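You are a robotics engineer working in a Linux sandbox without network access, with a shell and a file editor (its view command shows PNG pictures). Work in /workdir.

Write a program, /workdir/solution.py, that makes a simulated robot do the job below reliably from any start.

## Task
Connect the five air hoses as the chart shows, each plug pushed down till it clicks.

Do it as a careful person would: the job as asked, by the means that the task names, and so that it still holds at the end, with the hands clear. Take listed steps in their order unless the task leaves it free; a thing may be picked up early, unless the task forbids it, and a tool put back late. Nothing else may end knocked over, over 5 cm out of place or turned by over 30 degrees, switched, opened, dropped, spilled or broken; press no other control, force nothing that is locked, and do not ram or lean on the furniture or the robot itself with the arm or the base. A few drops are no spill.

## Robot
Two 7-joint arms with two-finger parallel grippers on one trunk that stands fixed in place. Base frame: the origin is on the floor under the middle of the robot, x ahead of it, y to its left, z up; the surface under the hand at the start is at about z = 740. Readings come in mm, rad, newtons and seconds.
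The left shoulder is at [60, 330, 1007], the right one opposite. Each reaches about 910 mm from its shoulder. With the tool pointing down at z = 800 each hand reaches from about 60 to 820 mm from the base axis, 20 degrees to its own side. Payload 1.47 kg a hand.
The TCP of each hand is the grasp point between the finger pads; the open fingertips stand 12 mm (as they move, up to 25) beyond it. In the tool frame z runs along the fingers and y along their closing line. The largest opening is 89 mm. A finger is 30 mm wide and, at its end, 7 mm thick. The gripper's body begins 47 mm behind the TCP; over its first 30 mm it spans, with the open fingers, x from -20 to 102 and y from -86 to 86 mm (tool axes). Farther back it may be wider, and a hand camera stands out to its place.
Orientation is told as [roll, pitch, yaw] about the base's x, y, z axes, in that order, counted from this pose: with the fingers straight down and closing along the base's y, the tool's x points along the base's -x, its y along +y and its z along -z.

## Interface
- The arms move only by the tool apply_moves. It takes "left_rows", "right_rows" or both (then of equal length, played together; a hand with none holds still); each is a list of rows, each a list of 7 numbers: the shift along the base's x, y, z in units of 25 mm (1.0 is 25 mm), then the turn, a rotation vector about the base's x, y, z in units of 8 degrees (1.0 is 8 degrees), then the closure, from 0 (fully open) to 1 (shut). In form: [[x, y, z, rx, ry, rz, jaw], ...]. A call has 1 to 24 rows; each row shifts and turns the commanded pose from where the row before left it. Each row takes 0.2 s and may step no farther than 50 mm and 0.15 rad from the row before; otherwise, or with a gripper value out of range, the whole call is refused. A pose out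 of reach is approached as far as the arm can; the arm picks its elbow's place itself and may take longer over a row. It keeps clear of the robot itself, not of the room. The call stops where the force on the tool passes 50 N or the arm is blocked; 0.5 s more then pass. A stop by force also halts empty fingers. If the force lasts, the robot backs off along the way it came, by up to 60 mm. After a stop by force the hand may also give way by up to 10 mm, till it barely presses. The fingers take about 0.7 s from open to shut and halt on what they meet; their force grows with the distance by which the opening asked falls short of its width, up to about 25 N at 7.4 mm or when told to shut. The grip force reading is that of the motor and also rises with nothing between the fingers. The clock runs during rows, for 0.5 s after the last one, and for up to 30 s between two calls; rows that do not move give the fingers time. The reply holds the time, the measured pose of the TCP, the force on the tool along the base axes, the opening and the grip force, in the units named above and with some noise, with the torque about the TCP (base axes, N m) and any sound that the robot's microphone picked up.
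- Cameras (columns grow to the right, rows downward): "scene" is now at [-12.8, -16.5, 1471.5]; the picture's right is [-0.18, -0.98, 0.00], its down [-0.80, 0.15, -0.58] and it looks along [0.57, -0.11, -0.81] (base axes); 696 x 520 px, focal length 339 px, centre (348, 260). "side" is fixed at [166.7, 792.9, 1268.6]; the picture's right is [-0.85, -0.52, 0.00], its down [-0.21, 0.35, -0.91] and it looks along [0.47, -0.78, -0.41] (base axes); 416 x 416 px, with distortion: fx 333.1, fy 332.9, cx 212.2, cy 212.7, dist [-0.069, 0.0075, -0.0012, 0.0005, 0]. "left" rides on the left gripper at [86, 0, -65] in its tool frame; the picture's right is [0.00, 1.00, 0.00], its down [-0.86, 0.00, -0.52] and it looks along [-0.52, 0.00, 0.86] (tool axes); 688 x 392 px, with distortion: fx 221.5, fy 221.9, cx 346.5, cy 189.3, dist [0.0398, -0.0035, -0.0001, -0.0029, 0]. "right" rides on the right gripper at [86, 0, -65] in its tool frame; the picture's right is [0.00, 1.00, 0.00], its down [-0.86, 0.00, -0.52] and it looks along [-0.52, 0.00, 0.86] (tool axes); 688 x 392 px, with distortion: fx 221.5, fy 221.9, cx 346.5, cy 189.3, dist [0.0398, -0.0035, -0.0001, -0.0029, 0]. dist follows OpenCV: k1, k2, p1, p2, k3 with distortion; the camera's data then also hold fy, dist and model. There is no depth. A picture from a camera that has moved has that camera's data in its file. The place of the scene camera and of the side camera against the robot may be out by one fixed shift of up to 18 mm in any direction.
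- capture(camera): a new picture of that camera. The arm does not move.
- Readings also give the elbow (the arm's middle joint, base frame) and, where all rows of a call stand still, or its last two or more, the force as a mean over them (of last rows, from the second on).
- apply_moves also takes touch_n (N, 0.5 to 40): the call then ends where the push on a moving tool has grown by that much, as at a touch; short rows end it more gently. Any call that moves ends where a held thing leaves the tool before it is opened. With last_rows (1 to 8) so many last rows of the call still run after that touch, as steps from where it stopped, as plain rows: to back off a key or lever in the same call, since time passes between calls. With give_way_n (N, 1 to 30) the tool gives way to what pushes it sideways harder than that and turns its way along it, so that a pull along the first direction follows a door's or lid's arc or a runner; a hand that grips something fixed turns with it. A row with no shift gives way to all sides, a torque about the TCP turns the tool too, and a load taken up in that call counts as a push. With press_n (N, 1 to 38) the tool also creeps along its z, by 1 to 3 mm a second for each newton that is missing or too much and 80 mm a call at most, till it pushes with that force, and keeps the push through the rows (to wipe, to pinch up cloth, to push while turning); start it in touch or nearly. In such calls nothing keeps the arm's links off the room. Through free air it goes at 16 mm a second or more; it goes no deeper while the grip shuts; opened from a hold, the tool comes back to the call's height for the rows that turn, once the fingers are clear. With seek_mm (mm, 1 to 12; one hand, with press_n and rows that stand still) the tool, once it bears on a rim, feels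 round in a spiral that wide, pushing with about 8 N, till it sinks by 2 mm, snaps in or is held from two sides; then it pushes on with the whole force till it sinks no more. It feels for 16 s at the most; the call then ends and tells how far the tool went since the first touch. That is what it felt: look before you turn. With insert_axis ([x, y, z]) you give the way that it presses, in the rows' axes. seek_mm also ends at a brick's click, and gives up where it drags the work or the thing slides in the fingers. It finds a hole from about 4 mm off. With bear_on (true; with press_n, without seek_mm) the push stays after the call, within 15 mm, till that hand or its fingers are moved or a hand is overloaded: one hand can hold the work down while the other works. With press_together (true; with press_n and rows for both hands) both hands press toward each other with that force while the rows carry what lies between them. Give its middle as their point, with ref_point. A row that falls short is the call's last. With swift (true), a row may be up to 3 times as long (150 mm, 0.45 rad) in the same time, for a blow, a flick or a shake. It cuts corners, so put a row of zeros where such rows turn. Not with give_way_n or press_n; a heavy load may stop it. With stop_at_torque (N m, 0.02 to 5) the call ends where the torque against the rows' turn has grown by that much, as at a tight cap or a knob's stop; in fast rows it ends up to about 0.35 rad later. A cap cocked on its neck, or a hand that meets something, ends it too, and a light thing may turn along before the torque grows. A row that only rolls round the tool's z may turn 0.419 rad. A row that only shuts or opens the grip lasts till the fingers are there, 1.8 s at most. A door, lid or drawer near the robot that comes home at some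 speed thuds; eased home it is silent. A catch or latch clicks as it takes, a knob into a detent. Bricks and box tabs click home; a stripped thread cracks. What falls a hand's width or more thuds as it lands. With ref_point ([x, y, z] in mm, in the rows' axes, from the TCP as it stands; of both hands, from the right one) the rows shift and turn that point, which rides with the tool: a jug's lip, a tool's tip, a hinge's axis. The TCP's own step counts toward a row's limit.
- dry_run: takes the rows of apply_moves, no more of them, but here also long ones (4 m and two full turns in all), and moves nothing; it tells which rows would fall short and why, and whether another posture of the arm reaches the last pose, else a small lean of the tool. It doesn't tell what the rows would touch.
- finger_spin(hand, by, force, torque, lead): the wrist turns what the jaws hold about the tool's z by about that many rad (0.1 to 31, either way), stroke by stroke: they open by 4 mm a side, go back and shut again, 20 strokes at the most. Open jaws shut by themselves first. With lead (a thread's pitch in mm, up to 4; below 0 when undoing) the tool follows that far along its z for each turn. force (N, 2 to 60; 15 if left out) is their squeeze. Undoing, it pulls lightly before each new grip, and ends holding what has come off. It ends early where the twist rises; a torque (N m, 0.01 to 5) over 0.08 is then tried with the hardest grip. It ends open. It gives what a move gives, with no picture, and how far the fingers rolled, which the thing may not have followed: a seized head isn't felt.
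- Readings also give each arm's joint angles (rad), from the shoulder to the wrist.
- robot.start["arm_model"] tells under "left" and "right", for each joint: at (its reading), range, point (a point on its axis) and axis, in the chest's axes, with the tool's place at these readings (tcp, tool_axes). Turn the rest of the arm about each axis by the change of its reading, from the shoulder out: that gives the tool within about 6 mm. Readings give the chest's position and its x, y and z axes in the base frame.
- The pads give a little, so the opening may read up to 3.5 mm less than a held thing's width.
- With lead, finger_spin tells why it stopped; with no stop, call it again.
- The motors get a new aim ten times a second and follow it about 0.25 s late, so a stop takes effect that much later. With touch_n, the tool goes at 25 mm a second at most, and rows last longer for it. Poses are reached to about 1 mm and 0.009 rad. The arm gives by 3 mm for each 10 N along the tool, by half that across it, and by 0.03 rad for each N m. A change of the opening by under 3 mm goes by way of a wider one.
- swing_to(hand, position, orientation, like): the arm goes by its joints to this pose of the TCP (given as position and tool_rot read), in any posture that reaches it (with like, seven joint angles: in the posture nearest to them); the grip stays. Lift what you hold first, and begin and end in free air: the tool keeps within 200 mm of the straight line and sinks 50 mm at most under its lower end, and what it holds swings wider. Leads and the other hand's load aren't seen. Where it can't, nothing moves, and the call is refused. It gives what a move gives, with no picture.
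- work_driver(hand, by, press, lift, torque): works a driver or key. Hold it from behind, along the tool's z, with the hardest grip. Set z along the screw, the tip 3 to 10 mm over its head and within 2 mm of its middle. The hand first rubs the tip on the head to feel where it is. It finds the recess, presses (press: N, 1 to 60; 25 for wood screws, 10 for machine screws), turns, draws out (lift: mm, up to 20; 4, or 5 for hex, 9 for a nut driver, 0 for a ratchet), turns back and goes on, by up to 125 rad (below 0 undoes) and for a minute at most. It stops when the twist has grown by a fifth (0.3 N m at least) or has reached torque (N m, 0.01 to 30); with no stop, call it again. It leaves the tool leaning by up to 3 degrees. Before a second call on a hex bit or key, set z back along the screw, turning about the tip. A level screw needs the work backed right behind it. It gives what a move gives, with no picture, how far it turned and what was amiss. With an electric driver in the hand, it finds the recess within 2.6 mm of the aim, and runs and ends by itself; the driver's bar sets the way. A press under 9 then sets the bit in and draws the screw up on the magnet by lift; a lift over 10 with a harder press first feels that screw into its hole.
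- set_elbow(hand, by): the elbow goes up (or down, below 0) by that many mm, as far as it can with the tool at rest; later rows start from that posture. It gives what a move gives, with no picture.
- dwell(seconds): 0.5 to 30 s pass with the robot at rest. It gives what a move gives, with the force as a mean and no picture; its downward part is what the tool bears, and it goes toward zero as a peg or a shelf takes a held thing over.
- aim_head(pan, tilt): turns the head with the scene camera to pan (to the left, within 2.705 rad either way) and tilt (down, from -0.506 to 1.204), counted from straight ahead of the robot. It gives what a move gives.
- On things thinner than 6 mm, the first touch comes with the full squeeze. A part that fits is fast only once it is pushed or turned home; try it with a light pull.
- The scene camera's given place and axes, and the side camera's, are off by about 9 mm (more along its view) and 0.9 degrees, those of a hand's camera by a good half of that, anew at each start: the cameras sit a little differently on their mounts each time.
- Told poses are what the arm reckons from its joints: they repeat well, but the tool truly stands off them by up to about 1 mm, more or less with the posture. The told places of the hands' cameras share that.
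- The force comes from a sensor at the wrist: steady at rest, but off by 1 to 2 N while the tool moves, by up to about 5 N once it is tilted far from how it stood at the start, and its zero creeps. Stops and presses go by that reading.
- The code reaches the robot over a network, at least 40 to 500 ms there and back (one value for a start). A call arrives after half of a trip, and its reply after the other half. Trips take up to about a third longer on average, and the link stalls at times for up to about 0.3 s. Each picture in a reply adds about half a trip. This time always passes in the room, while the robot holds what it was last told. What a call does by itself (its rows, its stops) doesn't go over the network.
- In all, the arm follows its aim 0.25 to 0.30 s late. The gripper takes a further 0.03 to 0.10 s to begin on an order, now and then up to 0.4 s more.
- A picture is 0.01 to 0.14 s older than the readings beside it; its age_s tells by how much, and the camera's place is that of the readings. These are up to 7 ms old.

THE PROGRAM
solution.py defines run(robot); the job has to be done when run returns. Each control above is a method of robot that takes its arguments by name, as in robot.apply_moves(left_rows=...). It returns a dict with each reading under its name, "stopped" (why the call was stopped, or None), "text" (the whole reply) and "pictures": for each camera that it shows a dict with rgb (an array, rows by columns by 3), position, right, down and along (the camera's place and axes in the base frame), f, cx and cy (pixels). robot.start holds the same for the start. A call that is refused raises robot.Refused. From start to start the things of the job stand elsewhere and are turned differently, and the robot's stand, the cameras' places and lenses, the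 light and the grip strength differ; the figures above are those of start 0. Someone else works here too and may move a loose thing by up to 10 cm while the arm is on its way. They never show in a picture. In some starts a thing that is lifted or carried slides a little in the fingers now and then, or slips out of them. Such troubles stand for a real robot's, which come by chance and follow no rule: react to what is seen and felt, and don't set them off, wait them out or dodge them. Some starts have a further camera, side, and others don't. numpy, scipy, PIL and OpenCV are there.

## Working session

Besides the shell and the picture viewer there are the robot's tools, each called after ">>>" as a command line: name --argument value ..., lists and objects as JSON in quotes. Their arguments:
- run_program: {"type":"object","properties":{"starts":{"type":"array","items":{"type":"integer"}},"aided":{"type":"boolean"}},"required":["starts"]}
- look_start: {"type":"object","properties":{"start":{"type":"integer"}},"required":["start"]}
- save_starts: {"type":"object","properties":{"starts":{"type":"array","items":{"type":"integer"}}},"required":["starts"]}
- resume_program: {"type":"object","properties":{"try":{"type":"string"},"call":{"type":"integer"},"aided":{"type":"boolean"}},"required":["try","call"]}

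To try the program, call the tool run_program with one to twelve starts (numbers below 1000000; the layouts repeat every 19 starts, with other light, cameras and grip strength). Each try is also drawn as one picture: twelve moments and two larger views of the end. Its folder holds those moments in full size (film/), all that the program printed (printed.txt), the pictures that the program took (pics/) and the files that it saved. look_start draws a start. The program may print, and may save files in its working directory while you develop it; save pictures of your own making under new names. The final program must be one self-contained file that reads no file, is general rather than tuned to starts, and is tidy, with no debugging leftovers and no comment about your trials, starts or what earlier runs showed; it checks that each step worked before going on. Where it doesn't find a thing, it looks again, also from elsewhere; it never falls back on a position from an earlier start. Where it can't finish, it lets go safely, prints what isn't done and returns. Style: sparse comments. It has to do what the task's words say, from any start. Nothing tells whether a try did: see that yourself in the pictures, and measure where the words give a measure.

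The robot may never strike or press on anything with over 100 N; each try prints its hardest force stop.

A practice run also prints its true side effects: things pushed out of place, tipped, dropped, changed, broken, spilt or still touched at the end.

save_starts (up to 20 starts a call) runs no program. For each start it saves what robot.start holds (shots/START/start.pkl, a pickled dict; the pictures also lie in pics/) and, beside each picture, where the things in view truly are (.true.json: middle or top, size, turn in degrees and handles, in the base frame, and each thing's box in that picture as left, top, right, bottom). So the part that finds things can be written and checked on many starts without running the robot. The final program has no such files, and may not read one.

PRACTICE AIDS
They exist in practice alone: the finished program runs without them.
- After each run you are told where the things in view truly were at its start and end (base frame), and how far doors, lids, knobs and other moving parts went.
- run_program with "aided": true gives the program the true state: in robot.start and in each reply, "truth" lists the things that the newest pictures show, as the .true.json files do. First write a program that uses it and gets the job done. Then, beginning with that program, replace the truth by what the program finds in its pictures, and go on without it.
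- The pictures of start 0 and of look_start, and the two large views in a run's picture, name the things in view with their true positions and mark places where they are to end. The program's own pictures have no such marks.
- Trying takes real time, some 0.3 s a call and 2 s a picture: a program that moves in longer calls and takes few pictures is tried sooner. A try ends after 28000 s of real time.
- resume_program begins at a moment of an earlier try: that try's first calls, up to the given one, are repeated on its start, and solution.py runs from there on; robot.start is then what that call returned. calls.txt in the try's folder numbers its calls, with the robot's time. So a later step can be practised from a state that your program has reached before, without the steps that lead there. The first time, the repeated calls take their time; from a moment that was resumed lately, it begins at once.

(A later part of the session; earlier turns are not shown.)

```bash
cd /workdir && ls && wc -l src/*.py && cat build.sh && cat src/a_head.py src/b_kin.py src/c_grip.py src/d_view.py
```

```text
Fs.pkl
L
S
__pycache__
base.py
build.sh
dbg.py
ed.py
edge.py
ends.py
geo.py
inject.py
k.py
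lay.py
mont.py
offs.py
pics
presses.py
probe.py
runs
seats.py
shots
show.py
sk.py
solution.py
src
src_v1
src_v2
src_v3
start0
t1.py
t10.py
t2.py
t3.py
t4.py
t5.py
t6.py
t7.py
t8.py
t9.py
tails.py
takes.py
v
   61 src/a_head.py
   65 src/b_kin.py
   45 src/c_grip.py
  107 src/d_view.py
  129 src/e_sock.py
  144 src/f_plug.py
   21 src/f_pzchart.py
   50 src/g_bench.py
  108 src/h_arm.py
  204 src/i_plan.py
   56 src/i_seat.py
  269 src/j_job.py
 1259 total
#!/bin/bash
cd /workdir
python3 - <<'P'
import glob
open('k.py','w').write('\n\n'.join(open(f).read().strip('\n')+'\n' for f in sorted(glob.glob('src/*.py'))))
P
if [ "$1" = final ]; then cp k.py solution.py; else cat k.py dbg.py > solution.py; fi
python3 -m py_compile solution.py
"""Connect the five air hoses as the chart shows.

A plug is taken with the hand leaning along it, so that a quarter turn stands it pin-down
over its socket. Lengths are in mm; poses are (position, rotation matrix) in the base frame.
"""
import itertools

import cv2
import numpy as np
from scipy import ndimage, optimize
from scipy.spatial.transform import Rotation

X, Y, Z = np.eye(3)
DOWN = np.diag([-1.0, 1.0, -1.0])
CIRCLE = np.array([[np.cos(t), np.sin(t)] for t in np.linspace(0, 2 * np.pi, 16, endpoint=False)])
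SIDE = {"left": 1.0, "right": -1.0}


class Trouble(Exception):
    """A step did not work."""


def unit(v):
    v = np.asarray(v, float)
    return v / np.linalg.norm(v, axis=-1, keepdims=True)


def norm(v):
    return np.linalg.norm(v, axis=-1)


def spin(rotvec):
    return cv2.Rodrigues(np.asarray(rotvec, float))[0]


def turn(axis, degrees):
    return spin(unit(axis) * np.radians(degrees))


def between(R_from, R_to):
    return Rotation.from_matrix(R_to @ R_from.T).as_rotvec()


def bearing(degrees):
    return turn(Z, degrees) @ X


def heading(v):
    return np.degrees(np.arctan2(v[1], v[0]))


def wrap(degrees):
    return (degrees + 180) % 360 - 180


def angle(a, b):
    return np.degrees(np.arccos(np.clip(unit(a) @ unit(b), -1, 1)))


def attitude(yaw, pitch):
    return turn(Z, yaw) @ turn(Y, pitch) @ DOWN
class Kinematics:
    """One arm's chain of joints, to judge beforehand what it can reach."""

    def __init__(self, start, hand):
        model = start["arm_model"][hand]
        chest, axes = np.array(start["chest position"]), np.array(start["chest axes"])
        self.at = np.array(model["at"])
        self.low, self.high = np.array(model["range"]).T
        self.points = chest + np.array(model["point"]) @ axes
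        self.axes = unit(np.array(model["axis"]) @ axes)
        self.tcp = chest + np.array(model["tcp"]) @ axes
        self.tool = (np.array(model["tool_axes"]) @ axes).T
        self.shoulder, self.side = self.points[0], SIDE[hand]
        self.low[3] = 0.62

    def forward(self, q):
        R, t = np.eye(3), np.zeros(3)
        points, axes = np.empty((7, 3)), np.empty((7, 3))
        for i in range(7):
            points[i], axes[i] = R @ self.points[i] + t, R @ self.axes[i]
            R = R @ spin(self.axes[i] * (q[i] - self.at[i]))
            t = points[i] - R @ self.points[i]
        return R @ self.tcp + t, R @ self.tool, points, axes

    def solve(self, p, R, q, steps=40, margin=0.06):
        """Joint angles near q that give the pose with the elbow high, or None."""
        q = np.array(q, float)
        low, high = self.low + margin, self.high - margin
        for i in range(steps):
            at, R_at, points, axes = self.forward(q)
            error = np.r_[(p - at) / 300, cv2.Rodrigues(R @ R_at.T)[0].ravel()]
            size = norm(error)
            if size < 0.003 and i >= steps // 3:
                return q
            J = np.r_[np.cross(axes, at - points).T / 300, axes.T]
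            lift = np.zeros(7)
            if i < steps // 3:
                lift[:3] = np.cross(axes[:3], points[3] - points[:3])[:, 2] / 400
            error *= min(1, 0.5 / max(size, 1e-9))
            for _ in range(2):
                step = lift + J.T @ np.linalg.solve(J @ J.T + 4e-4 * np.eye(6), error - J @ lift)
                stuck = ((q <= low) & (step < 0)) | ((q >= high) & (step > 0))
                if not stuck.any():
                    break
                J[:, stuck], lift[stuck] = 0, 0
            q = np.clip(q + step * min(1, 0.6 / max(abs(step).max(), 1e-9)), low, high)
        return None

    def postures(self, p, R):
        """The ways of reaching a pose, with the wrist wound one way or the other."""
        swing = -self.side * np.radians(heading(p - 150 * R[:, 2] - self.shoulder))
        found = []
        for wind in (-2, 2):
            q = self.solve(p, R, [swing, 0.3, 0, 1.7, 0, 1.4, wind], 30)
            if q is not None and abs(q[0]) < 2.3 and all(norm(q - other) > 1.5 for other in found):
                found.append(q)
        return found

    def follow(self, poses, q):
        for p, R in poses:
            q_next = self.solve(p, R, q, 9)
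            if q_next is None or abs(q_next - q).max() > 1.6:
                return None
            q = q_next
        return q
def fingertip(width):
    return np.interp(width, [0, 18, 36, 53, 72, 89], [24.2, 25.2, 24.7, 22.4, 18.0, 12.0])


def gripper_boxes(width):
    """The hand as boxes (low corner, high corner) in the tool frame; the fingers come first."""
    y, z = width / 2, fingertip(width)
    finger = [((-15, y, z - 16), (15, y + 7, z)),
              ((-15, y, z - 38), (15, y + 12, z - 16)),
              ((-16, y + 2, z - 58), (16, y + 21, z - 38)),
              ((-15, y + 4, z - 72), (15, y + 32, z - 52)),
              ((-8, 20, -95), (8, 50 + 0.4 * width, -45))]
    mirrored = [((a[0], -b[1], a[2]), (b[0], -a[1], b[2])) for a, b in finger]
    body = [((-22, -42, -80), (28, 42, -47)),
            ((-34, -48, -150), (36, 48, -80)),
            ((-55, -16, -120), (-30, 16, -80)),
            ((36, -7, -125), (62, 7, -95)),
            ((58, -7, -105), (82, 7, -78)),
            ((72, -16, -96), (112, 16, -54)),
            ((-45, -45, -290), (45, 45, -150))]
    return np.array(finger + mirrored + body, float)


def corners(box):
    return np.array(list(itertools.product(*np.transpose(box))))


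def box_distance(points, boxes):
    """Signed distance of each point from the nearest box."""
    q = abs(points[:, None] - boxes.mean(1)) - (boxes[:, 1] - boxes[:, 0]) / 2
    return (norm(np.maximum(q, 0)) + np.minimum(q.max(-1), 0)).min(1)


def skin(boxes, step):
    points = []
    for low, high in boxes:
        lines = [np.linspace(a, b, int(np.ceil((b - a) / step)) + 1) for a, b in zip(low, high)]
        grid = np.array(list(itertools.product(*lines)))
        points.append(grid[((grid == low) | (grid == high)).sum(1) >= 2])
    return np.concatenate(points)


GAPE = 27.0
HAND = gripper_boxes(GAPE)
HAND_SKIN = skin(HAND, 20)
TABLE = 740.0
HUES = {"red": (0, 13), "orange": (22, 8), "yellow": (44, 17), "green": (135, 42), "blue": (216, 26)}


def ramp(v, zero, one):
    return np.clip((v - zero) / (one - zero), 0, 1)


class View:
    """A picture with its camera; mount is the shift and turn by which the told camera is off."""

    def __init__(self, picture, mount, hand=None, tool=None, width=None):
        self.rgb = np.asarray(picture["rgb"], np.float32)
        self.focal = np.array([picture["f"], picture.get("fy", picture["f"])])
        self.centre = np.array([picture["cx"], picture["cy"]])
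        self.dist = np.array(picture.get("dist", np.zeros(5)), float)
        self.told = np.array(picture["position"], float)
        self.told_axes = np.array([picture["right"], picture["down"], picture["along"]]).T
        self.hand, self.tool, self.width = hand, tool, width
        self.correct(mount)

    def correct(self, mount):
        self.eye = self.told + self.told_axes @ mount[:3]
        self.axes = self.told_axes @ spin(mount[3:6])
        self.maps = {}

    def project(self, points):
        c = (np.asarray(points, float) - self.eye) @ self.axes
        depth = np.maximum(c[..., 2], norm(c[..., :2]) / 2.2 + 1e-6)
        x, y = c[..., 0] / depth, c[..., 1] / depth
        k1, k2, p1, p2, k3 = self.dist
        r = x * x + y * y
        gain = 1 + r * (k1 + r * (k2 + r * k3))
        return np.stack([x * gain + 2 * p1 * x * y + p2 * (r + 2 * x * x),
                         y * gain + 2 * p2 * x * y + p1 * (r + 2 * y * y)], -1) * self.focal + self.centre

    def rays(self, pixels):
        flat = (np.reshape(pixels, (-1, 1, 2)) - self.centre) / self.focal
        flat = cv2.undistortPoints(flat, np.eye(3), self.dist).reshape(-1, 2)
        return unit(np.c_[flat, np.ones(len(flat))] @ self.axes.T)

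    def on_level(self, pixels, z):
        rays = self.rays(pixels)
        return self.eye + rays * ((z - self.eye[2]) / np.minimum(rays[:, 2], -1e-3))[:, None]

    @staticmethod
    def read(image, pixels):
        pixels = np.asarray(pixels, np.float32)
        flat = pixels.reshape(-1, 2)
        padded = np.r_[flat, np.zeros((256 - len(flat) % 256, 2), np.float32)].reshape(-1, 256, 2)
        values = cv2.remap(image, padded, None, cv2.INTER_LINEAR)
        return values.reshape(-1, *image.shape[2:])[:len(flat)].reshape(pixels.shape[:-1] + image.shape[2:])

    def at(self, name, points):
        return self.read(self[name], self.project(points))

    def __getitem__(self, name):
        if name not in self.maps:
            made = self._coloured(name) if name in HUES else getattr(self, "_" + name)()
            self.maps[name] = made.astype(np.float32)
        return self.maps[name]

    def outline(self, solids):
        mask = np.zeros(self.rgb.shape[:2], np.uint8)
        for points in solids:
            cv2.fillConvexPoly(mask, cv2.convexHull(np.rint(self.project(points)).astype(np.int32)), 1)
        return mask

    def _clear(self):
        """Where the camera's own hand does not hide the room."""
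        if self.tool is None:
            return np.ones(self.rgb.shape[:2])
        p, R = self.tool
        return 1 - self.outline(p + corners(box) @ R.T for box in gripper_boxes(self.width)[:11])

    def _balanced(self):
        """The picture scaled so that the grey surroundings come out at 1."""
        smooth = cv2.GaussianBlur(self.rgb, (0, 0), 0.6)
        some = smooth[::4, ::4][self["clear"][::4, ::4] > 0]
        top = some.max(1)
        grey = some[(top > 40) & (some.min(1) > 0.62 * top)]
        if len(grey) < 100:
            return smooth / 110
        level = grey.mean(1, keepdims=True)
        return smooth / (np.median(grey / level, 0) * np.median(level))

    def _hsv(self):
        return cv2.cvtColor(self["balanced"], cv2.COLOR_RGB2HSV)

    def _coloured(self, name):
        hue, saturation, value = cv2.split(self["hsv"])
        middle, spread = HUES[name]
        return (ramp(abs(wrap(hue - middle)), spread + 3, spread - 3) * ramp(saturation, 0.2, 0.55)
                * ramp(saturation * value, 0.05, 0.12))

    def _white(self):
        """Narrow grey things that are brighter than the table around them."""
        level, grey = self["balanced"].min(2), ramp(self["hsv"][..., 1], 0.3, 0.2)
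        plain = cv2.erode(np.float32(grey * self["clear"] * (level > 0.5) > 0.5), np.ones((7, 7)))
        table = plain * (level < 1.3)
        smooth = (cv2.blur(level * table, (91, 91)) + 0.01) / (cv2.blur(table, (91, 91)) + 0.01)
        filled = cv2.morphologyEx(np.where(plain > 0, level, smooth), cv2.MORPH_CLOSE, np.ones((5, 5)))
        around = cv2.morphologyEx(filled, cv2.MORPH_OPEN, cv2.getStructuringElement(cv2.MORPH_ELLIPSE, (43, 43)))
        return ramp(level / np.maximum(around, 0.9 * smooth), 1.08, 1.33) * grey

    def _dark(self):
        return ramp(self["hsv"][..., 2], 0.8, 0.55)
```

```bash
cd /workdir && cat src/h_arm.py src/i_plan.py
```

```text
class Arm:
    """One arm's moves and readings; both arms share the latest reply through state."""

    def __init__(self, robot, hand, state):
        self.robot, self.hand, self.state = robot, hand, state
        self.side = SIDE[hand]
        self.model = Kinematics(robot.start, hand)
        self.mount = np.zeros(6)
        self.jaw = 0.0
        self.snaps = 0

    def reading(self, name):
        return np.array(self.state[f"{self.hand}_{name}"], float)

    @property
    def p(self):
        return self.reading("position")

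    @property
    def R(self):
        return Rotation.from_euler("xyz", self.reading("tool_rot")).as_matrix() @ DOWN

    @property
    def q(self):
        return self.reading("joint angles")

    @property
    def width(self):
        return float(self.reading("grip_width"))

    def note(self, reply):
        self.state.update(reply)
        self.snaps += "snap" in str(reply.get("heard"))
        return reply

    def is_at(self, p, R):
        return norm(self.p - p) < 5 and norm(between(self.R, R)) < 0.06

    def steps(self, poses, step, twist):
        steps, (p0, R0) = [], (self.p, self.R)
        for p, R in poses:
            shift, rotation = p - p0, between(R0, R)
            n = int(max(1, np.ceil(norm(shift) / step), np.ceil(norm(rotation) / twist)))
            steps += [(p0 + t * shift, spin(t * rotation) @ R0) for t in np.linspace(0, 1, n + 1)[1:]]
            p0, R0 = p, R
        return steps

    def rows(self, steps):
        return {self.hand + "_rows": [np.r_[(p - p0) / 25, np.degrees(between(R0, R)) / 8, self.jaw].tolist()
                                      for (p0, R0), (p, R) in zip([(self.p, self.R)] + steps, steps)]}

    def move(self, *poses, step=35.0, twist=0.14, settle=0, **options):
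        """Go through the poses; tell whether the last one was reached."""
        steps = self.steps(poses + poses[-1:] * settle, step, twist)
        for part in (steps[i:i + 24] for i in range(0, len(steps), 24)):
            if self.note(self.robot.apply_moves(**self.rows(part), **options))["stopped"] or not self.is_at(*part[-1]):
                return False
        return True

    def rise(self, by, **options):
        return self.move((self.p + by * Z, self.R), **options)

    def stay(self, rows=1, **options):
        return self.note(self.robot.apply_moves(**{self.hand + "_rows": [[0] * 6 + [self.jaw]] * rows}, **options))

    def set_opening(self, width):
        self.jaw = float(np.clip(1 - width / 89, 0, 1))

    def grip(self, width):
        self.set_opening(width)
        self.stay()

    def swing(self, p, R, q):
        orientation = Rotation.from_matrix(R @ DOWN.T).as_euler("xyz")
        return self.note(self.robot.swing_to(hand=self.hand, position=p.tolist(),
                                             orientation=orientation.tolist(), like=q.tolist()))

    def can_follow(self, poses):
        some = poses[::-1][::(len(poses) + 23) // 24][::-1]
        try:
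            return "fall short" not in self.robot.dry_run(**self.rows(some))["text"]
        except self.robot.Refused:
            return False

    def go(self, p, R, q=None):
        """Bring the empty hand to a pose in free air, in the posture q if one is given."""
        if q is None and self.can_follow([(p, R)]) and self.move((p, R), step=45, settle=1):
            return True
        for posture in sorted(self.model.postures(p, R), key=lambda c: norm(c - self.q)) if q is None else [q]:
            try:
                self.swing(p, R, posture)
            except self.robot.Refused:
                continue
            if self.is_at(p, R):
                return True
        return False

    def look(self):
        picture = self.robot.capture(camera=self.hand)["pictures"][self.hand]
        return View(picture, self.mount, self.hand, (self.p, self.R), self.width)


CAMERA = np.array([86.0, 0.0, -65.0])


def viewpoint(target, R, distance, slant=22.0):
    """The pose from which the hand's camera sees target, slant degrees off the fingers' direction."""
    return target - R @ (CAMERA + distance * turn(Y, -slant) @ Z), R
SLANT = 33.0
IN_HAND = turn(Y, SLANT) @ np.array([Z, -Y, X]).T
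FINGERTIPS = np.r_[corners(HAND[0]), corners(HAND[5])]


def hold(depth):
    """Where in the hand a plug's middle is when the fingertips' corner reaches depth past its axis."""
    return np.array([-15, 0, 25.2]) + IN_HAND @ [7.5, 0, depth]


def hand_pose(key, held=hold(9), roll=0.0):
    """The hand's pose for a key: a held plug's middle, its pin's heading, and its pin's dip."""
    R = turn(Z, key[3]) @ turn(Y, key[4]) @ turn(X, roll) @ IN_HAND.T
    return key[:3] - R @ held, R


def upright(place, height, lean):
    return np.r_[place + height * Z, lean, 90]


class Grasp:
    """A hold on the back of a plug by the fingertips' corner, which leaves its front free."""

    def __init__(self, plug, roll, skew):
        self.plug, self.style, self.roll = plug, (roll, skew), roll
        axis = turn(Z, skew) @ plug.axis
        self.key = np.r_[plug.middle + 7.5 * (axis - plug.axis), heading(axis), np.degrees(np.arcsin(-axis[2]))]
        for depth in np.arange(12, 5.9, -0.25):
            self.held = hold(depth)
            p, R = self.pick = hand_pose(self.key, self.held, roll)
            self.room = (p + FINGERTIPS @ R.T)[:, 2].min() - TABLE
            if self.room > 0.7:
                break

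    def fits(self, width):
        return abs(width - 15.5) < 1.7

    def over(self, distance):
        """The pose from which the fingers come down astride the plug."""
        p, R = self.pick
        return p + R @ unit(R[2] * [1, 0, 1]) * distance, R

    def path(self, route):
        """The hand's poses from the pick through the route's keys."""
        keys = np.c_[[self.key, *route], self.roll * (np.arange(len(route) + 1) < 2)]
        keys[:, 3] = np.unwrap(keys[:, 3], period=360)
        poses = []
        for a, b in zip(keys, keys[1:]):
            n = int(np.ceil(max(norm((b - a)[:3]) / 80, norm((b - a)[3:]) / 25, 1)))
            poses += [hand_pose(k, self.held, k[5]) for k in np.linspace(a, b, n + 1)[1:]]
        return poses


class Pinch(Grasp):
    """A hold from straight above on a plug or the hose behind it, to move it out of a tight place."""

    def __init__(self, plug, along, skew):
        self.plug, self.style, self.roll = plug, (along, skew), 0
        self.key = np.r_[plug.middle + along * plug.axis, heading(plug.axis) + skew, 90 - SLANT]
        self.held = (25.2 - min(self.key[2] - TABLE - 1, 10)) * Z
        self.pick = hand_pose(self.key, self.held)

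    def fits(self, width):
        return 1.5 < width < 18


class Hose:
    """What is known of one hose: the sockets that still wait for it, where to look, and holds that failed."""

    def __init__(self, colour, *sockets):
        self.colour, self.sockets = colour, sockets
        self.open = list(sockets)
        self.near = None
        self.failed = []

    def distrust(self, grasp):
        return sum(60 if g.style[0] == grasp.style[0] else 25 for g in self.failed
                   if norm(g.plug.middle - grasp.plug.middle) < 20)


def in_order(hoses, bench):
    """The order in which the hoses that already stand are least in the way of the hand and the next hose."""
    arches = {hose: arch(*(bench.sockets[s] for s in hose.sockets)) for hose in hoses}
    cost = {}
    for name, place in bench.sockets.items():
        poses = [hand_pose(upright(place, 12, lean)) for lean in bench.leans]
        cost[name] = {hose: np.array([crowding(arches[hose], *pose, 12) for pose in poses]) for hose in hoses}
        cost[name][None] = [bench.hindrance(*pose) for pose in poses] + abs(bench.leans - bench.front) / 10
    climb = {(a, b): max(0, arches[a][:, 2].max() - arches[b][:, 2].max())
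             * (0.5 if norm(arches[a][:, None, :2] - arches[b][:, :2]).min() < 10 else 0.1)
             for a in hoses for b in hoses}

    def total(order):
        reach = [sum(cost[name][before] for before in (None, *order[:i])).min()
                 for i, hose in enumerate(order) for name in hose.sockets]
        return sum(reach) + sum(climb[pair] for pair in itertools.combinations(order, 2))

    return min(itertools.permutations(hoses), key=total)


def entries(bench, socket):
    """The best ways in to a socket from in front of the manifold, as (cost, key there, key over the socket)."""
    found = []
    _, v, z = bench.local(socket)
    for lean in bench.leans:
        last = upright(socket, 45, lean)
        cost = abs(lean - bench.front) / 5 + bench.hindrance(*hand_pose(upright(socket, 12, lean)))
        ways = []
        for aside in range(-200, 201, 50):
            gate = upright(bench.world(-75, v + aside, z), 60, lean)
            brushed = np.mean([bench.hindrance(*hand_pose(k)) for k in np.linspace(gate, last, 6)])
            ways.append((cost + brushed + abs(aside) / 20, gate, last))
        found += sorted(ways, key=lambda way: way[0])[:5]
    return found


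def trail(tail, routes):
    """Where each route drags a hose's loose end, and how far it shoves it instead."""
    tails, shoved = np.full(len(routes), complex(*tail[:2])), 0
    for i in range(routes.shape[1] - 1):
        for keys in np.linspace(routes[:, i], routes[:, i + 1], 14):
            held, way = keys[:, 0] + 1j * keys[:, 1], keys[:, 3]
            reach = np.interp(keys[:, 4], [15, 57, 90], [295, 255, 210]) - 0.9 * (routes[:, -1, 2] - HEAD_TOP - 45)
            gap, towards = np.minimum(abs(tails - held), reach), np.angle(tails - held, deg=True)
            past_hand = way + np.clip((towards - way) % 360, 52, 308)
            tails = held + np.maximum(gap, reach - 45) * np.exp(1j * np.radians(past_hand))
            shoved = shoved + abs(held + gap * np.exp(1j * np.radians(towards)) - tails)
    return np.c_[tails.real, tails.imag, np.full(len(tails), TABLE + 10)], shoved


def routes(bench, hose, grasp, tail, ways_in):
    """Costs, routes and where they leave the other end: best in front of the socket that it is for."""
    socket = bench.sockets[hose.open[0]]
    other = next(bench.sockets[s] for s in hose.sockets if s != hose.open[0])
    lifted = grasp.key + [0, 0, 65, 0, np.clip(60 - grasp.key[4], 0, 15)]
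    detours = [bench.world(u, v, 80) for u in (-100, -170, -240) for v in range(-450, 451, 75) if tail is not None]
    costs, found = [], []
    for cost, gate, last in ways_in:
        turned = np.r_[0, 0, 0, lifted[3] + wrap(gate[3] - lifted[3]) - gate[3], 0]
        for via in [(lifted + gate + turned) / 2] + [np.r_[place, lifted[3], 57] for place in detours]:
            costs.append(cost)
            found.append([lifted, via, gate + turned, last + turned])
    found = np.array(found)
    costs = costs + norm(np.diff(found, axis=1)).sum(1) / 25
    if tail is None:
        taut = np.maximum(norm(found[:, 1:, :2] - other[:2]) - 205, 0).max(1)
        return zip(costs + taut, found, [grasp.plug.middle] * len(found))
    tails, shoved = trail(tail, found)
    goal = bench.front + np.clip(wrap(heading(other - socket) - bench.front), -25, 25)
    astray = wrap(heading((tails - socket).T) - goal)
    cramped = np.maximum(bench.local(tails)[:, 0] + 100, 0)
    return zip(costs + shoved / 4 + astray ** 2 / 40 + cramped, found, tails)


def other_end(plug, ends):
    return next((p.middle for p in ends if p is not plug), plug.middle - 300 * plug.axis)


def best_holds(bench, hose, holds, litter):
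    """The few holds with most room for the hand, each with a cost."""
    costed = [(cost + bench.hindrance(*g.pick) + crowding(litter, *g.pick, 4) + hose.distrust(g), g)
              for cost, g in holds if bench.clearance(*g.pick) > -1]
    return sorted(costed, key=lambda c: c[0])[:5]


def plans(bench, hose, ends, litter):
    """Ways to bring a loose plug to the hose's next socket, as (cost, grasp, route, where to look next)."""
    ways_in = entries(bench, bench.sockets[hose.open[0]])
    for plug in ends:
        holds = [(abs(roll) / 2 + skew ** 2 / 2, Grasp(plug, roll, skew))
                 for roll in (0, -25, 25, -50, 50, -85, 85) for skew in (0, -5, 5, -10, 10)]
        holds = [(cost, g) for cost, g in holds if g.room > 0.7 or not g.roll]
        tail = other_end(plug, ends) if len(hose.open) == 2 else None
        for cost, grasp in best_holds(bench, hose, holds, litter):
            yield from ((cost + more, grasp, *rest) for more, *rest in routes(bench, hose, grasp, tail, ways_in))


def shifts(bench, hose, ends, litter):
    """Ways to lay a loose end where it is easier to take, in the same form as plans."""
    anchors = [bench.sockets[s] for s in hose.sockets if s not in hose.open]

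    def cramped(spot):
        nearest = norm(litter[:, :2] - spot[:2]).min(initial=40)
        return 3 * (40 - nearest) + max(0, 55 - bench.distance(spot)[0])

    for plug in ends:
        far, places = (anchors + [other_end(plug, ends)])[0], []
        for place in (bench.world(u, v, 10) for u in range(-230, -79, 30) for v in range(-420, 421, 30)):
            way, gap = unit((place - far) * [1, 1, 0]), norm((place - far)[:2])
            cost = cramped(place) + norm(place - plug.middle) / 15 + 100 * (norm(place - plug.middle) < 35)
            if anchors:
                cost += abs(gap - 205) + norm(place - bench.sockets[hose.open[0]]) / 5
            else:
                cost += 2 * max(0, 300 - gap) + cramped(place - 300 * way) + abs((place - 150 * way)[1]) / 4
            places.append((cost, place, way))
        holds = [(abs(along + 4) + 2 * abs(skew), Pinch(plug, along, skew + flip))
                 for along in (-4, 12, -20, -40) for skew in (0, -12, 12) for flip in (0, 180)]
        for cost, pinch in best_holds(bench, hose, holds, litter):
            for more, place, way in sorted(places, key=lambda p: p[0])[:12]:
                yaw = np.clip(wrap(heading(way) - heading(plug.axis)), -70, 70)
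                there = place + turn(Z, yaw) @ (pinch.key[:3] - plug.middle)
                lifted, last = pinch.key + [0, 0, 40, 0, 0], np.r_[there + 35 * Z, pinch.key[3:] + [yaw, 0]]
                yield cost + more, pinch, [lifted, np.r_[there[:2], lifted[2], last[3:]], last], \
                    place - 150 * way * (not anchors)
```

```bash
cd /workdir && cat src/i_seat.py src/j_job.py
```

```text
class Seating:
    """Brings a held plug home. Heights are those of its middle over the socket: 25 on the rim, 12 when home."""

    def __init__(self, arm, grasp, socket, lean):
        self.arm, self.grasp, self.socket, self.lean = arm, grasp, socket, lean
        arm.move(self.pose(32), step=8, settle=3)
        self.unloaded, self.snaps = arm.reading("wrist_force")[2], arm.snaps

    def pose(self, height):
        return hand_pose(upright(self.socket, height, self.lean), self.grasp.held)

    @property
    def height(self):
        return (self.arm.p + self.arm.R @ self.grasp.held - self.socket)[2]

    @property
    def load(self):
        return self.arm.reading("wrist_force")[2] - self.unloaded

    @property
    def clicked(self):
        return self.arm.snaps > self.snaps

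    def enter(self):
        """Lower the pin into the hole; where it lands on the rim, feel round for the hole."""
        self.arm.move(self.pose(18), step=2, touch_n=5)
        for seek in (4, 7):
            if self.height > 21 and not self.clicked:
                self.arm.stay(3, press_n=8, seek_mm=seek, insert_axis=[0, 0, -1])
        return self.height < 23

    def push(self):
        """Push in short steps, each aimed anew, since the arm yields and a plug that leans jams."""
        for _ in range(8):
            if self.clicked or self.load > 25 or self.height < 6.5:
                break
            self.arm.move(self.pose(self.height - 3), step=2, settle=1)
        self.arm.rise(0.35 * max(self.load, 0))
        return self.clicked

    def grip_anew(self):
        self.arm.grip(21)
        self.grasp.held = hold(10)
        self.arm.move(self.pose(17.5), step=3, settle=1)
        self.arm.grip(0)
        return self.grasp.fits(self.arm.width)

    def holds(self):
        """Whether the plug resists a light pull."""
        self.arm.rise(8, step=1, touch_n=8)
        return self.load < -6 and self.height < 14

    def seat(self):
        if self.enter() and not self.push() and self.height > 8 and self.grip_anew():
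            self.push()
        return self.clicked or self.holds()
class Job:
    def __init__(self, robot):
        self.robot = robot
        state = dict(robot.start)
        self.arms = [Arm(robot, hand, state) for hand in SIDE]
        self.active = self.arms[0]
        self.bench = None
        self.hoses = []

    def park(self, arm):
        if not arm.go(np.array([380, 470 * arm.side, TABLE + 300]), attitude(90 * arm.side, 0)):
            raise Trouble(f"the {arm.hand} arm could not be moved aside")

    def use(self, arm):
        if self.active is not arm:
            self.park(self.active)
        self.active = arm

    def arm_for(self, place):
        return max(self.arms, key=lambda arm: arm.side * place[1] + 240 * (arm is self.active))

    def view_of(self, arm, target, yaw, pitch, distance, slant=22.0):
        """A picture of target from about that side, or from the nearest attitude in reach."""
        self.use(arm)
        arm.set_opening(89)
        for less in (0, 10, 20, 30, 45):
            p, R = viewpoint(target, attitude(yaw, pitch - less), distance, slant)
            p[2] = max(p[2], TABLE + (230 if self.hoses else 170))
            if arm.model.postures(p, R) and arm.go(p, R):
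                break
        return arm.look()

    def first_look(self):
        for ahead, aside, height in ((480, 200, 280), (430, 300, 330), (540, 160, 250)):
            views = []
            for arm in sorted(self.arms, key=lambda a: a.side * a.p[1]):
                p, R = np.array([ahead, aside * arm.side, TABLE + height]), attitude(0, -5)
                arm.go(p, R, *arm.model.postures(p, R)[:1])
                views.append(arm.look())
            row = find_manifold(views)
            if row is not None:
                return row[2], views
        raise Trouble("the manifold was not found")

    def survey(self, vary):
        """Find the sockets, the cameras' mounts, what the chart asks and where the hoses lie."""
        middle, views = self.first_look()
        wide = []
        for arm in sorted(self.arms, key=lambda a: a is self.active):
            s = arm.side
            for aside, yaw, pitch, distance in ((110, 0, -25, 215), (30, -20, 0, 235), (100, 30, 10, 235),
                                                (70, 85, 35, 235), (20, 90, -15, 240)):
                views.append(self.view_of(arm, middle + [25, s * aside + vary, 0], s * yaw + vary / 2, pitch, distance))
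            wide += [self.view_of(arm, middle + [-150, s * aside, -30], 0, 12, 290, 17) for aside in (280, 70)]
        mounts, sockets = calibrate(views + wide, middle)
        for arm in self.arms:
            arm.mount = mounts[arm.hand]
        self.bench = Bench(sockets)
        hoses = [Hose(colour, colour, outlet) for colour, outlet in zip(self.chart(), OUTLETS[1:])]
        self.hoses = in_order(hoses + [Hose("white", "blower", "IN")], self.bench)
        middle = self.bench.world(-150, 0, 0)
        for hose in self.hoses:
            points = self.lying(wide, [hose.colour], middle, 130, 500)
            hose.near = np.median(points[:, :3], 0) if len(points) else middle

    def chart(self):
        for aside, yaw, pitch in ((0, 0, -40), (200, 10, -50), (80, 0, -55), (-150, -15, -45)):
            target = self.bench.world(30, aside, 90)
            colours = read_chart(self.view_of(self.arm_for(target), target, yaw, pitch, 300))
            if colours:
                return colours
        raise Trouble("the chart could not be read")

    def lying(self, views, colours, middle, half_x, half_y):
        """Points of the table that hoses of these colours cover, weighted more where a plug lies."""
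        grid = level_grid(middle, half_x, half_y, TABLE + 6, 3.0)
        covered = sum((merged(views, c, grid) > 0.6 for c in colours), np.zeros(grid.shape[:2])) > 0
        points = np.dstack([grid, 3 + 9 * ndimage.binary_opening(covered, np.ones((4, 4)))])[covered]
        return points[self.bench.distance(points[:, :3]) > 4]

    def find_ends(self, hose, attempt):
        """The hose's loose plugs and the other hoses around them; first where it should be, then farther off."""
        bench, anchors = self.bench, [self.bench.sockets[s] for s in hose.sockets if s not in hose.open]

        def allowed(p):
            return bench.distance(p)[0] > 2 and all(50 < norm(p - anchor) < 330 for anchor in anchors)

        near = hose.near + 40 * bool(attempt) * bearing(140 * attempt)
        for middle in [near] + sorted((bench.world(-120, v, 0) for v in (-280, 0, 280)), key=lambda p: norm(p - near)):
            arm = self.arm_for(middle)
            views = [self.view_of(arm, middle - 70 * arm.side * Y, 0, 5, 280, 17)]
            for ahead, aside in ((0, 90), (50, 10)):
                views.append(self.view_of(arm, middle + [ahead, aside * arm.side, 0], 0, 5, 280, 17))
                ends = find_plugs(views, hose.colour, middle, allowed, len(hose.open))
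                if len(ends) == len(hose.open):
                    break
            if ends:
                hose.near = np.mean([p.middle - 100 * p.axis * (not anchors) for p in ends], 0)
                loose = [h.colour for h in self.hoses if h.open and h is not hose]
                return ends, self.lying(views, loose, middle, 200, 400)
        raise Trouble("no loose plug was found")

    def start_of(self, arm, grasp, q):
        """A pose and posture high over the pick from which the arm comes down into the posture q."""
        p, R = grasp.pick
        for back in (0, 50, 100):
            high = np.r_[p[:2] + back * unit((arm.model.shoulder - p)[:2]), TABLE + 230]
            q_high = arm.model.follow([((p + high) / 2, R), (high, R)], q)
            if q_high is not None:
                return high, R, q_high
        return None

    def lookouts(self, arm, grasp):
        """Two poses from which the hand's camera sees the plug past the fingers."""
        middle, R = grasp.plug.middle, grasp.pick[1]
        aside = min((middle - R @ [-42, d, 96] for d in (-85, 85)),
                    key=lambda at: self.bench.hindrance(at, R) + norm(at - arm.model.shoulder) / 10 - at[2])
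        return [(aside, R), (middle - R @ [-37, 0, 65], R)]

    def approach(self, options, limit):
        """Bring a hand over the plug of the best plan that an arm can carry out, if there is one."""
        starts, reached, refused = {}, {}, []
        for _, grasp, route, tail in sorted((o for o in options if o[0] < limit), key=lambda o: o[0]):
            poses = None
            side = route[-1][1] + grasp.pick[0][1] - 200 * grasp.plug.axis[1]
            for arm in sorted(self.arms, key=lambda a: -a.side * side - 200 * (a is self.active)):
                last = arm, round(route[-1][3]) % 360
                if (arm, grasp) not in starts:
                    starts[arm, grasp] = [(q, self.start_of(arm, grasp, q)) for q in arm.model.postures(*grasp.pick)]
                if last not in reached:
                    reached[last] = all(arm.model.postures(*hand_pose(route[-1] - [0, 0, z, 0, 0])) for z in (0, 40))
                for i, (q, start) in enumerate(starts[arm, grasp]):
                    if start is None or not reached[last] or refused.count((last, grasp, i)) > 3:
                        continue
                    refused.append((last, grasp, i))
                    poses = poses or [grasp.over(30), grasp.pick] + grasp.path([*route, route[-1] - [0, 0, 40, 0, 0]])
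                    if arm.model.follow(poses, q) is None:
                        continue
                    self.use(arm)
                    if not (norm(arm.q - start[2]) < 1 and arm.is_at(*start[:2]) or arm.go(*start)):
                        starts[arm, grasp][i] = q, None
                    elif arm.can_follow(self.lookouts(arm, grasp) + poses):
                        return arm, grasp, route, tail
                    elif not arm.can_follow(self.lookouts(arm, grasp) + poses[:3]):
                        starts[arm, grasp][i] = q, None
        return None

    def take(self, arm, hose, grasp):
        """Look at the plug once more from close by and close the fingers on it."""
        hose.failed.append(grasp)
        arm.set_opening(40)
        views = []
        for pose in self.lookouts(arm, grasp):
            arm.move(pose, settle=1)
            views.append(arm.look())
        plug = fit_plug(views, hose.colour, grasp.plug)
        if plug.match < 0.78 or angle(plug.axis, grasp.plug.axis) > 35 or norm(plug.middle - grasp.plug.middle) > 15:
            raise Trouble("the plug is no longer where it was seen")
        grasp = type(grasp)(plug, *grasp.style)
        arm.set_opening(GAPE)
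        if not arm.move(grasp.over(30), step=12, settle=1):
            raise Trouble("the hand did not get to the plug")
        arm.move(grasp.pick, step=4, touch_n=8)
        if norm(arm.p - grasp.pick[0]) > 4:
            raise Trouble("the fingers met something beside the plug")
        grasp.held = (grasp.key[:3] - arm.p) @ arm.R * [1, 0, 1]
        arm.grip(0)
        if not grasp.fits(arm.width):
            raise Trouble("the fingers did not close on the plug alone")
        return grasp

    def put_back(self, arm, grasp, path):
        arm.rise(20, step=5)
        here = np.argmin([norm(arm.p - p) + 150 * norm(between(arm.R, R)) for p, R in path])
        p, R = grasp.pick
        arm.move(*path[here::-1], (p + 20 * Z, R), step=25)
        arm.rise(p[2] + 2 - arm.p[2], step=4, touch_n=6)

    def withdraw(self, arm, away):
        """Let go and lift the hand clear."""
        arm.grip(max(GAPE, arm.width + 6 * (arm.jaw == 1)))
        p, R = arm.p + 45 * away + 25 * Z, arm.R
        if p[2] < TABLE + 220:
            arm.move((p, R), (np.r_[(p + 60 * away)[:2], TABLE + 230], R), step=25)
        if arm.p[2] < TABLE + 200:
            inward = 90 * unit((arm.model.shoulder - arm.p)[:2])
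            arm.move((np.r_[arm.p[:2] + inward, TABLE + 230], arm.R), step=20)

    def shift(self, hose, arm, pinch, route, place):
        pinch = self.take(arm, hose, pinch)
        arm.move(*pinch.path(route), step=25)
        arm.rise(-35, step=5, touch_n=5)
        hose.near = place
        self.withdraw(arm, np.zeros(3))

    def plug_in(self, hose, arm, grasp, route, tail):
        socket = self.bench.sockets[hose.open[0]]
        grasp = self.take(arm, hose, grasp)
        path, lean = grasp.path(route), route[-1][3]
        arrived = arm.move(*path, step=28)
        if not (arrived and grasp.fits(arm.width) and Seating(arm, grasp, socket, lean).seat()):
            if not grasp.fits(arm.width):
                raise Trouble("the plug slipped out of the fingers")
            self.put_back(arm, grasp, path)
            raise Trouble("the plug did not click" if arrived else "the plug did not get to its socket")
        hose.open.pop(0)
        hose.near, hose.failed = tail, []
        if not hose.open:
            self.bench.arches[hose] = arch(*(self.bench.sockets[s] for s in hose.sockets))
        self.withdraw(arm, bearing(lean))

    def connect(self, hose):
        """Plug in the hose's next end; where it lies badly, move it first."""
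        limit = 130
        for attempt in range(7):
            try:
                ends, litter = self.find_ends(hose, attempt)
                plan = self.approach(plans(self.bench, hose, ends, litter), limit)
                if plan:
                    self.plug_in(hose, *plan)
                    return True
                limit *= 1.6
                plan = self.approach(shifts(self.bench, hose, ends, litter), np.inf)
                if not plan:
                    raise Trouble("no hand can get at the plug")
                self.shift(hose, *plan)
            except (Trouble, self.robot.Refused) as trouble:
                print(f"{hose.colour} hose: {trouble}")
                self.withdraw(self.active, np.zeros(3))
        return False

    def inspect(self):
        """Look over the sockets; one whose ring still shows has no plug in it."""
        target = self.bench.world(30, 0, 30)
        arm = self.arm_for(target)
        views = [self.view_of(arm, target + aside * Y, 0, -5, 260) for aside in (-140, -40, 60, 160)]
        for hose in self.hoses:
            hose.open = [s for s in hose.sockets
                         if s in hose.open or sum(looks_empty(v, self.bench.sockets[s]) for v in views) > 1]
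            if hose.open:
                self.bench.arches.pop(hose, None)

    def attempt(self, step, *arguments):
        try:
            step(*arguments)
        except (Trouble, self.robot.Refused) as trouble:
            print(trouble)
            return False
        return True

    def run(self):
        if not any(self.attempt(self.survey, vary) for vary in (0, 30, -30)):
            print("Not done: no hose is connected")
            return
        for _ in range(3):
            for hose in self.hoses:
                while hose.open and self.connect(hose):
                    pass
            self.attempt(self.inspect)
            if not any(hose.open for hose in self.hoses):
                break
        self.attempt(self.park, self.active)
        for hose in self.hoses:
            if hose.open:
                print(f"Not done: the {hose.colour} hose is not plugged into", " and ".join(hose.open))


def run(robot):
    Job(robot).run()
```

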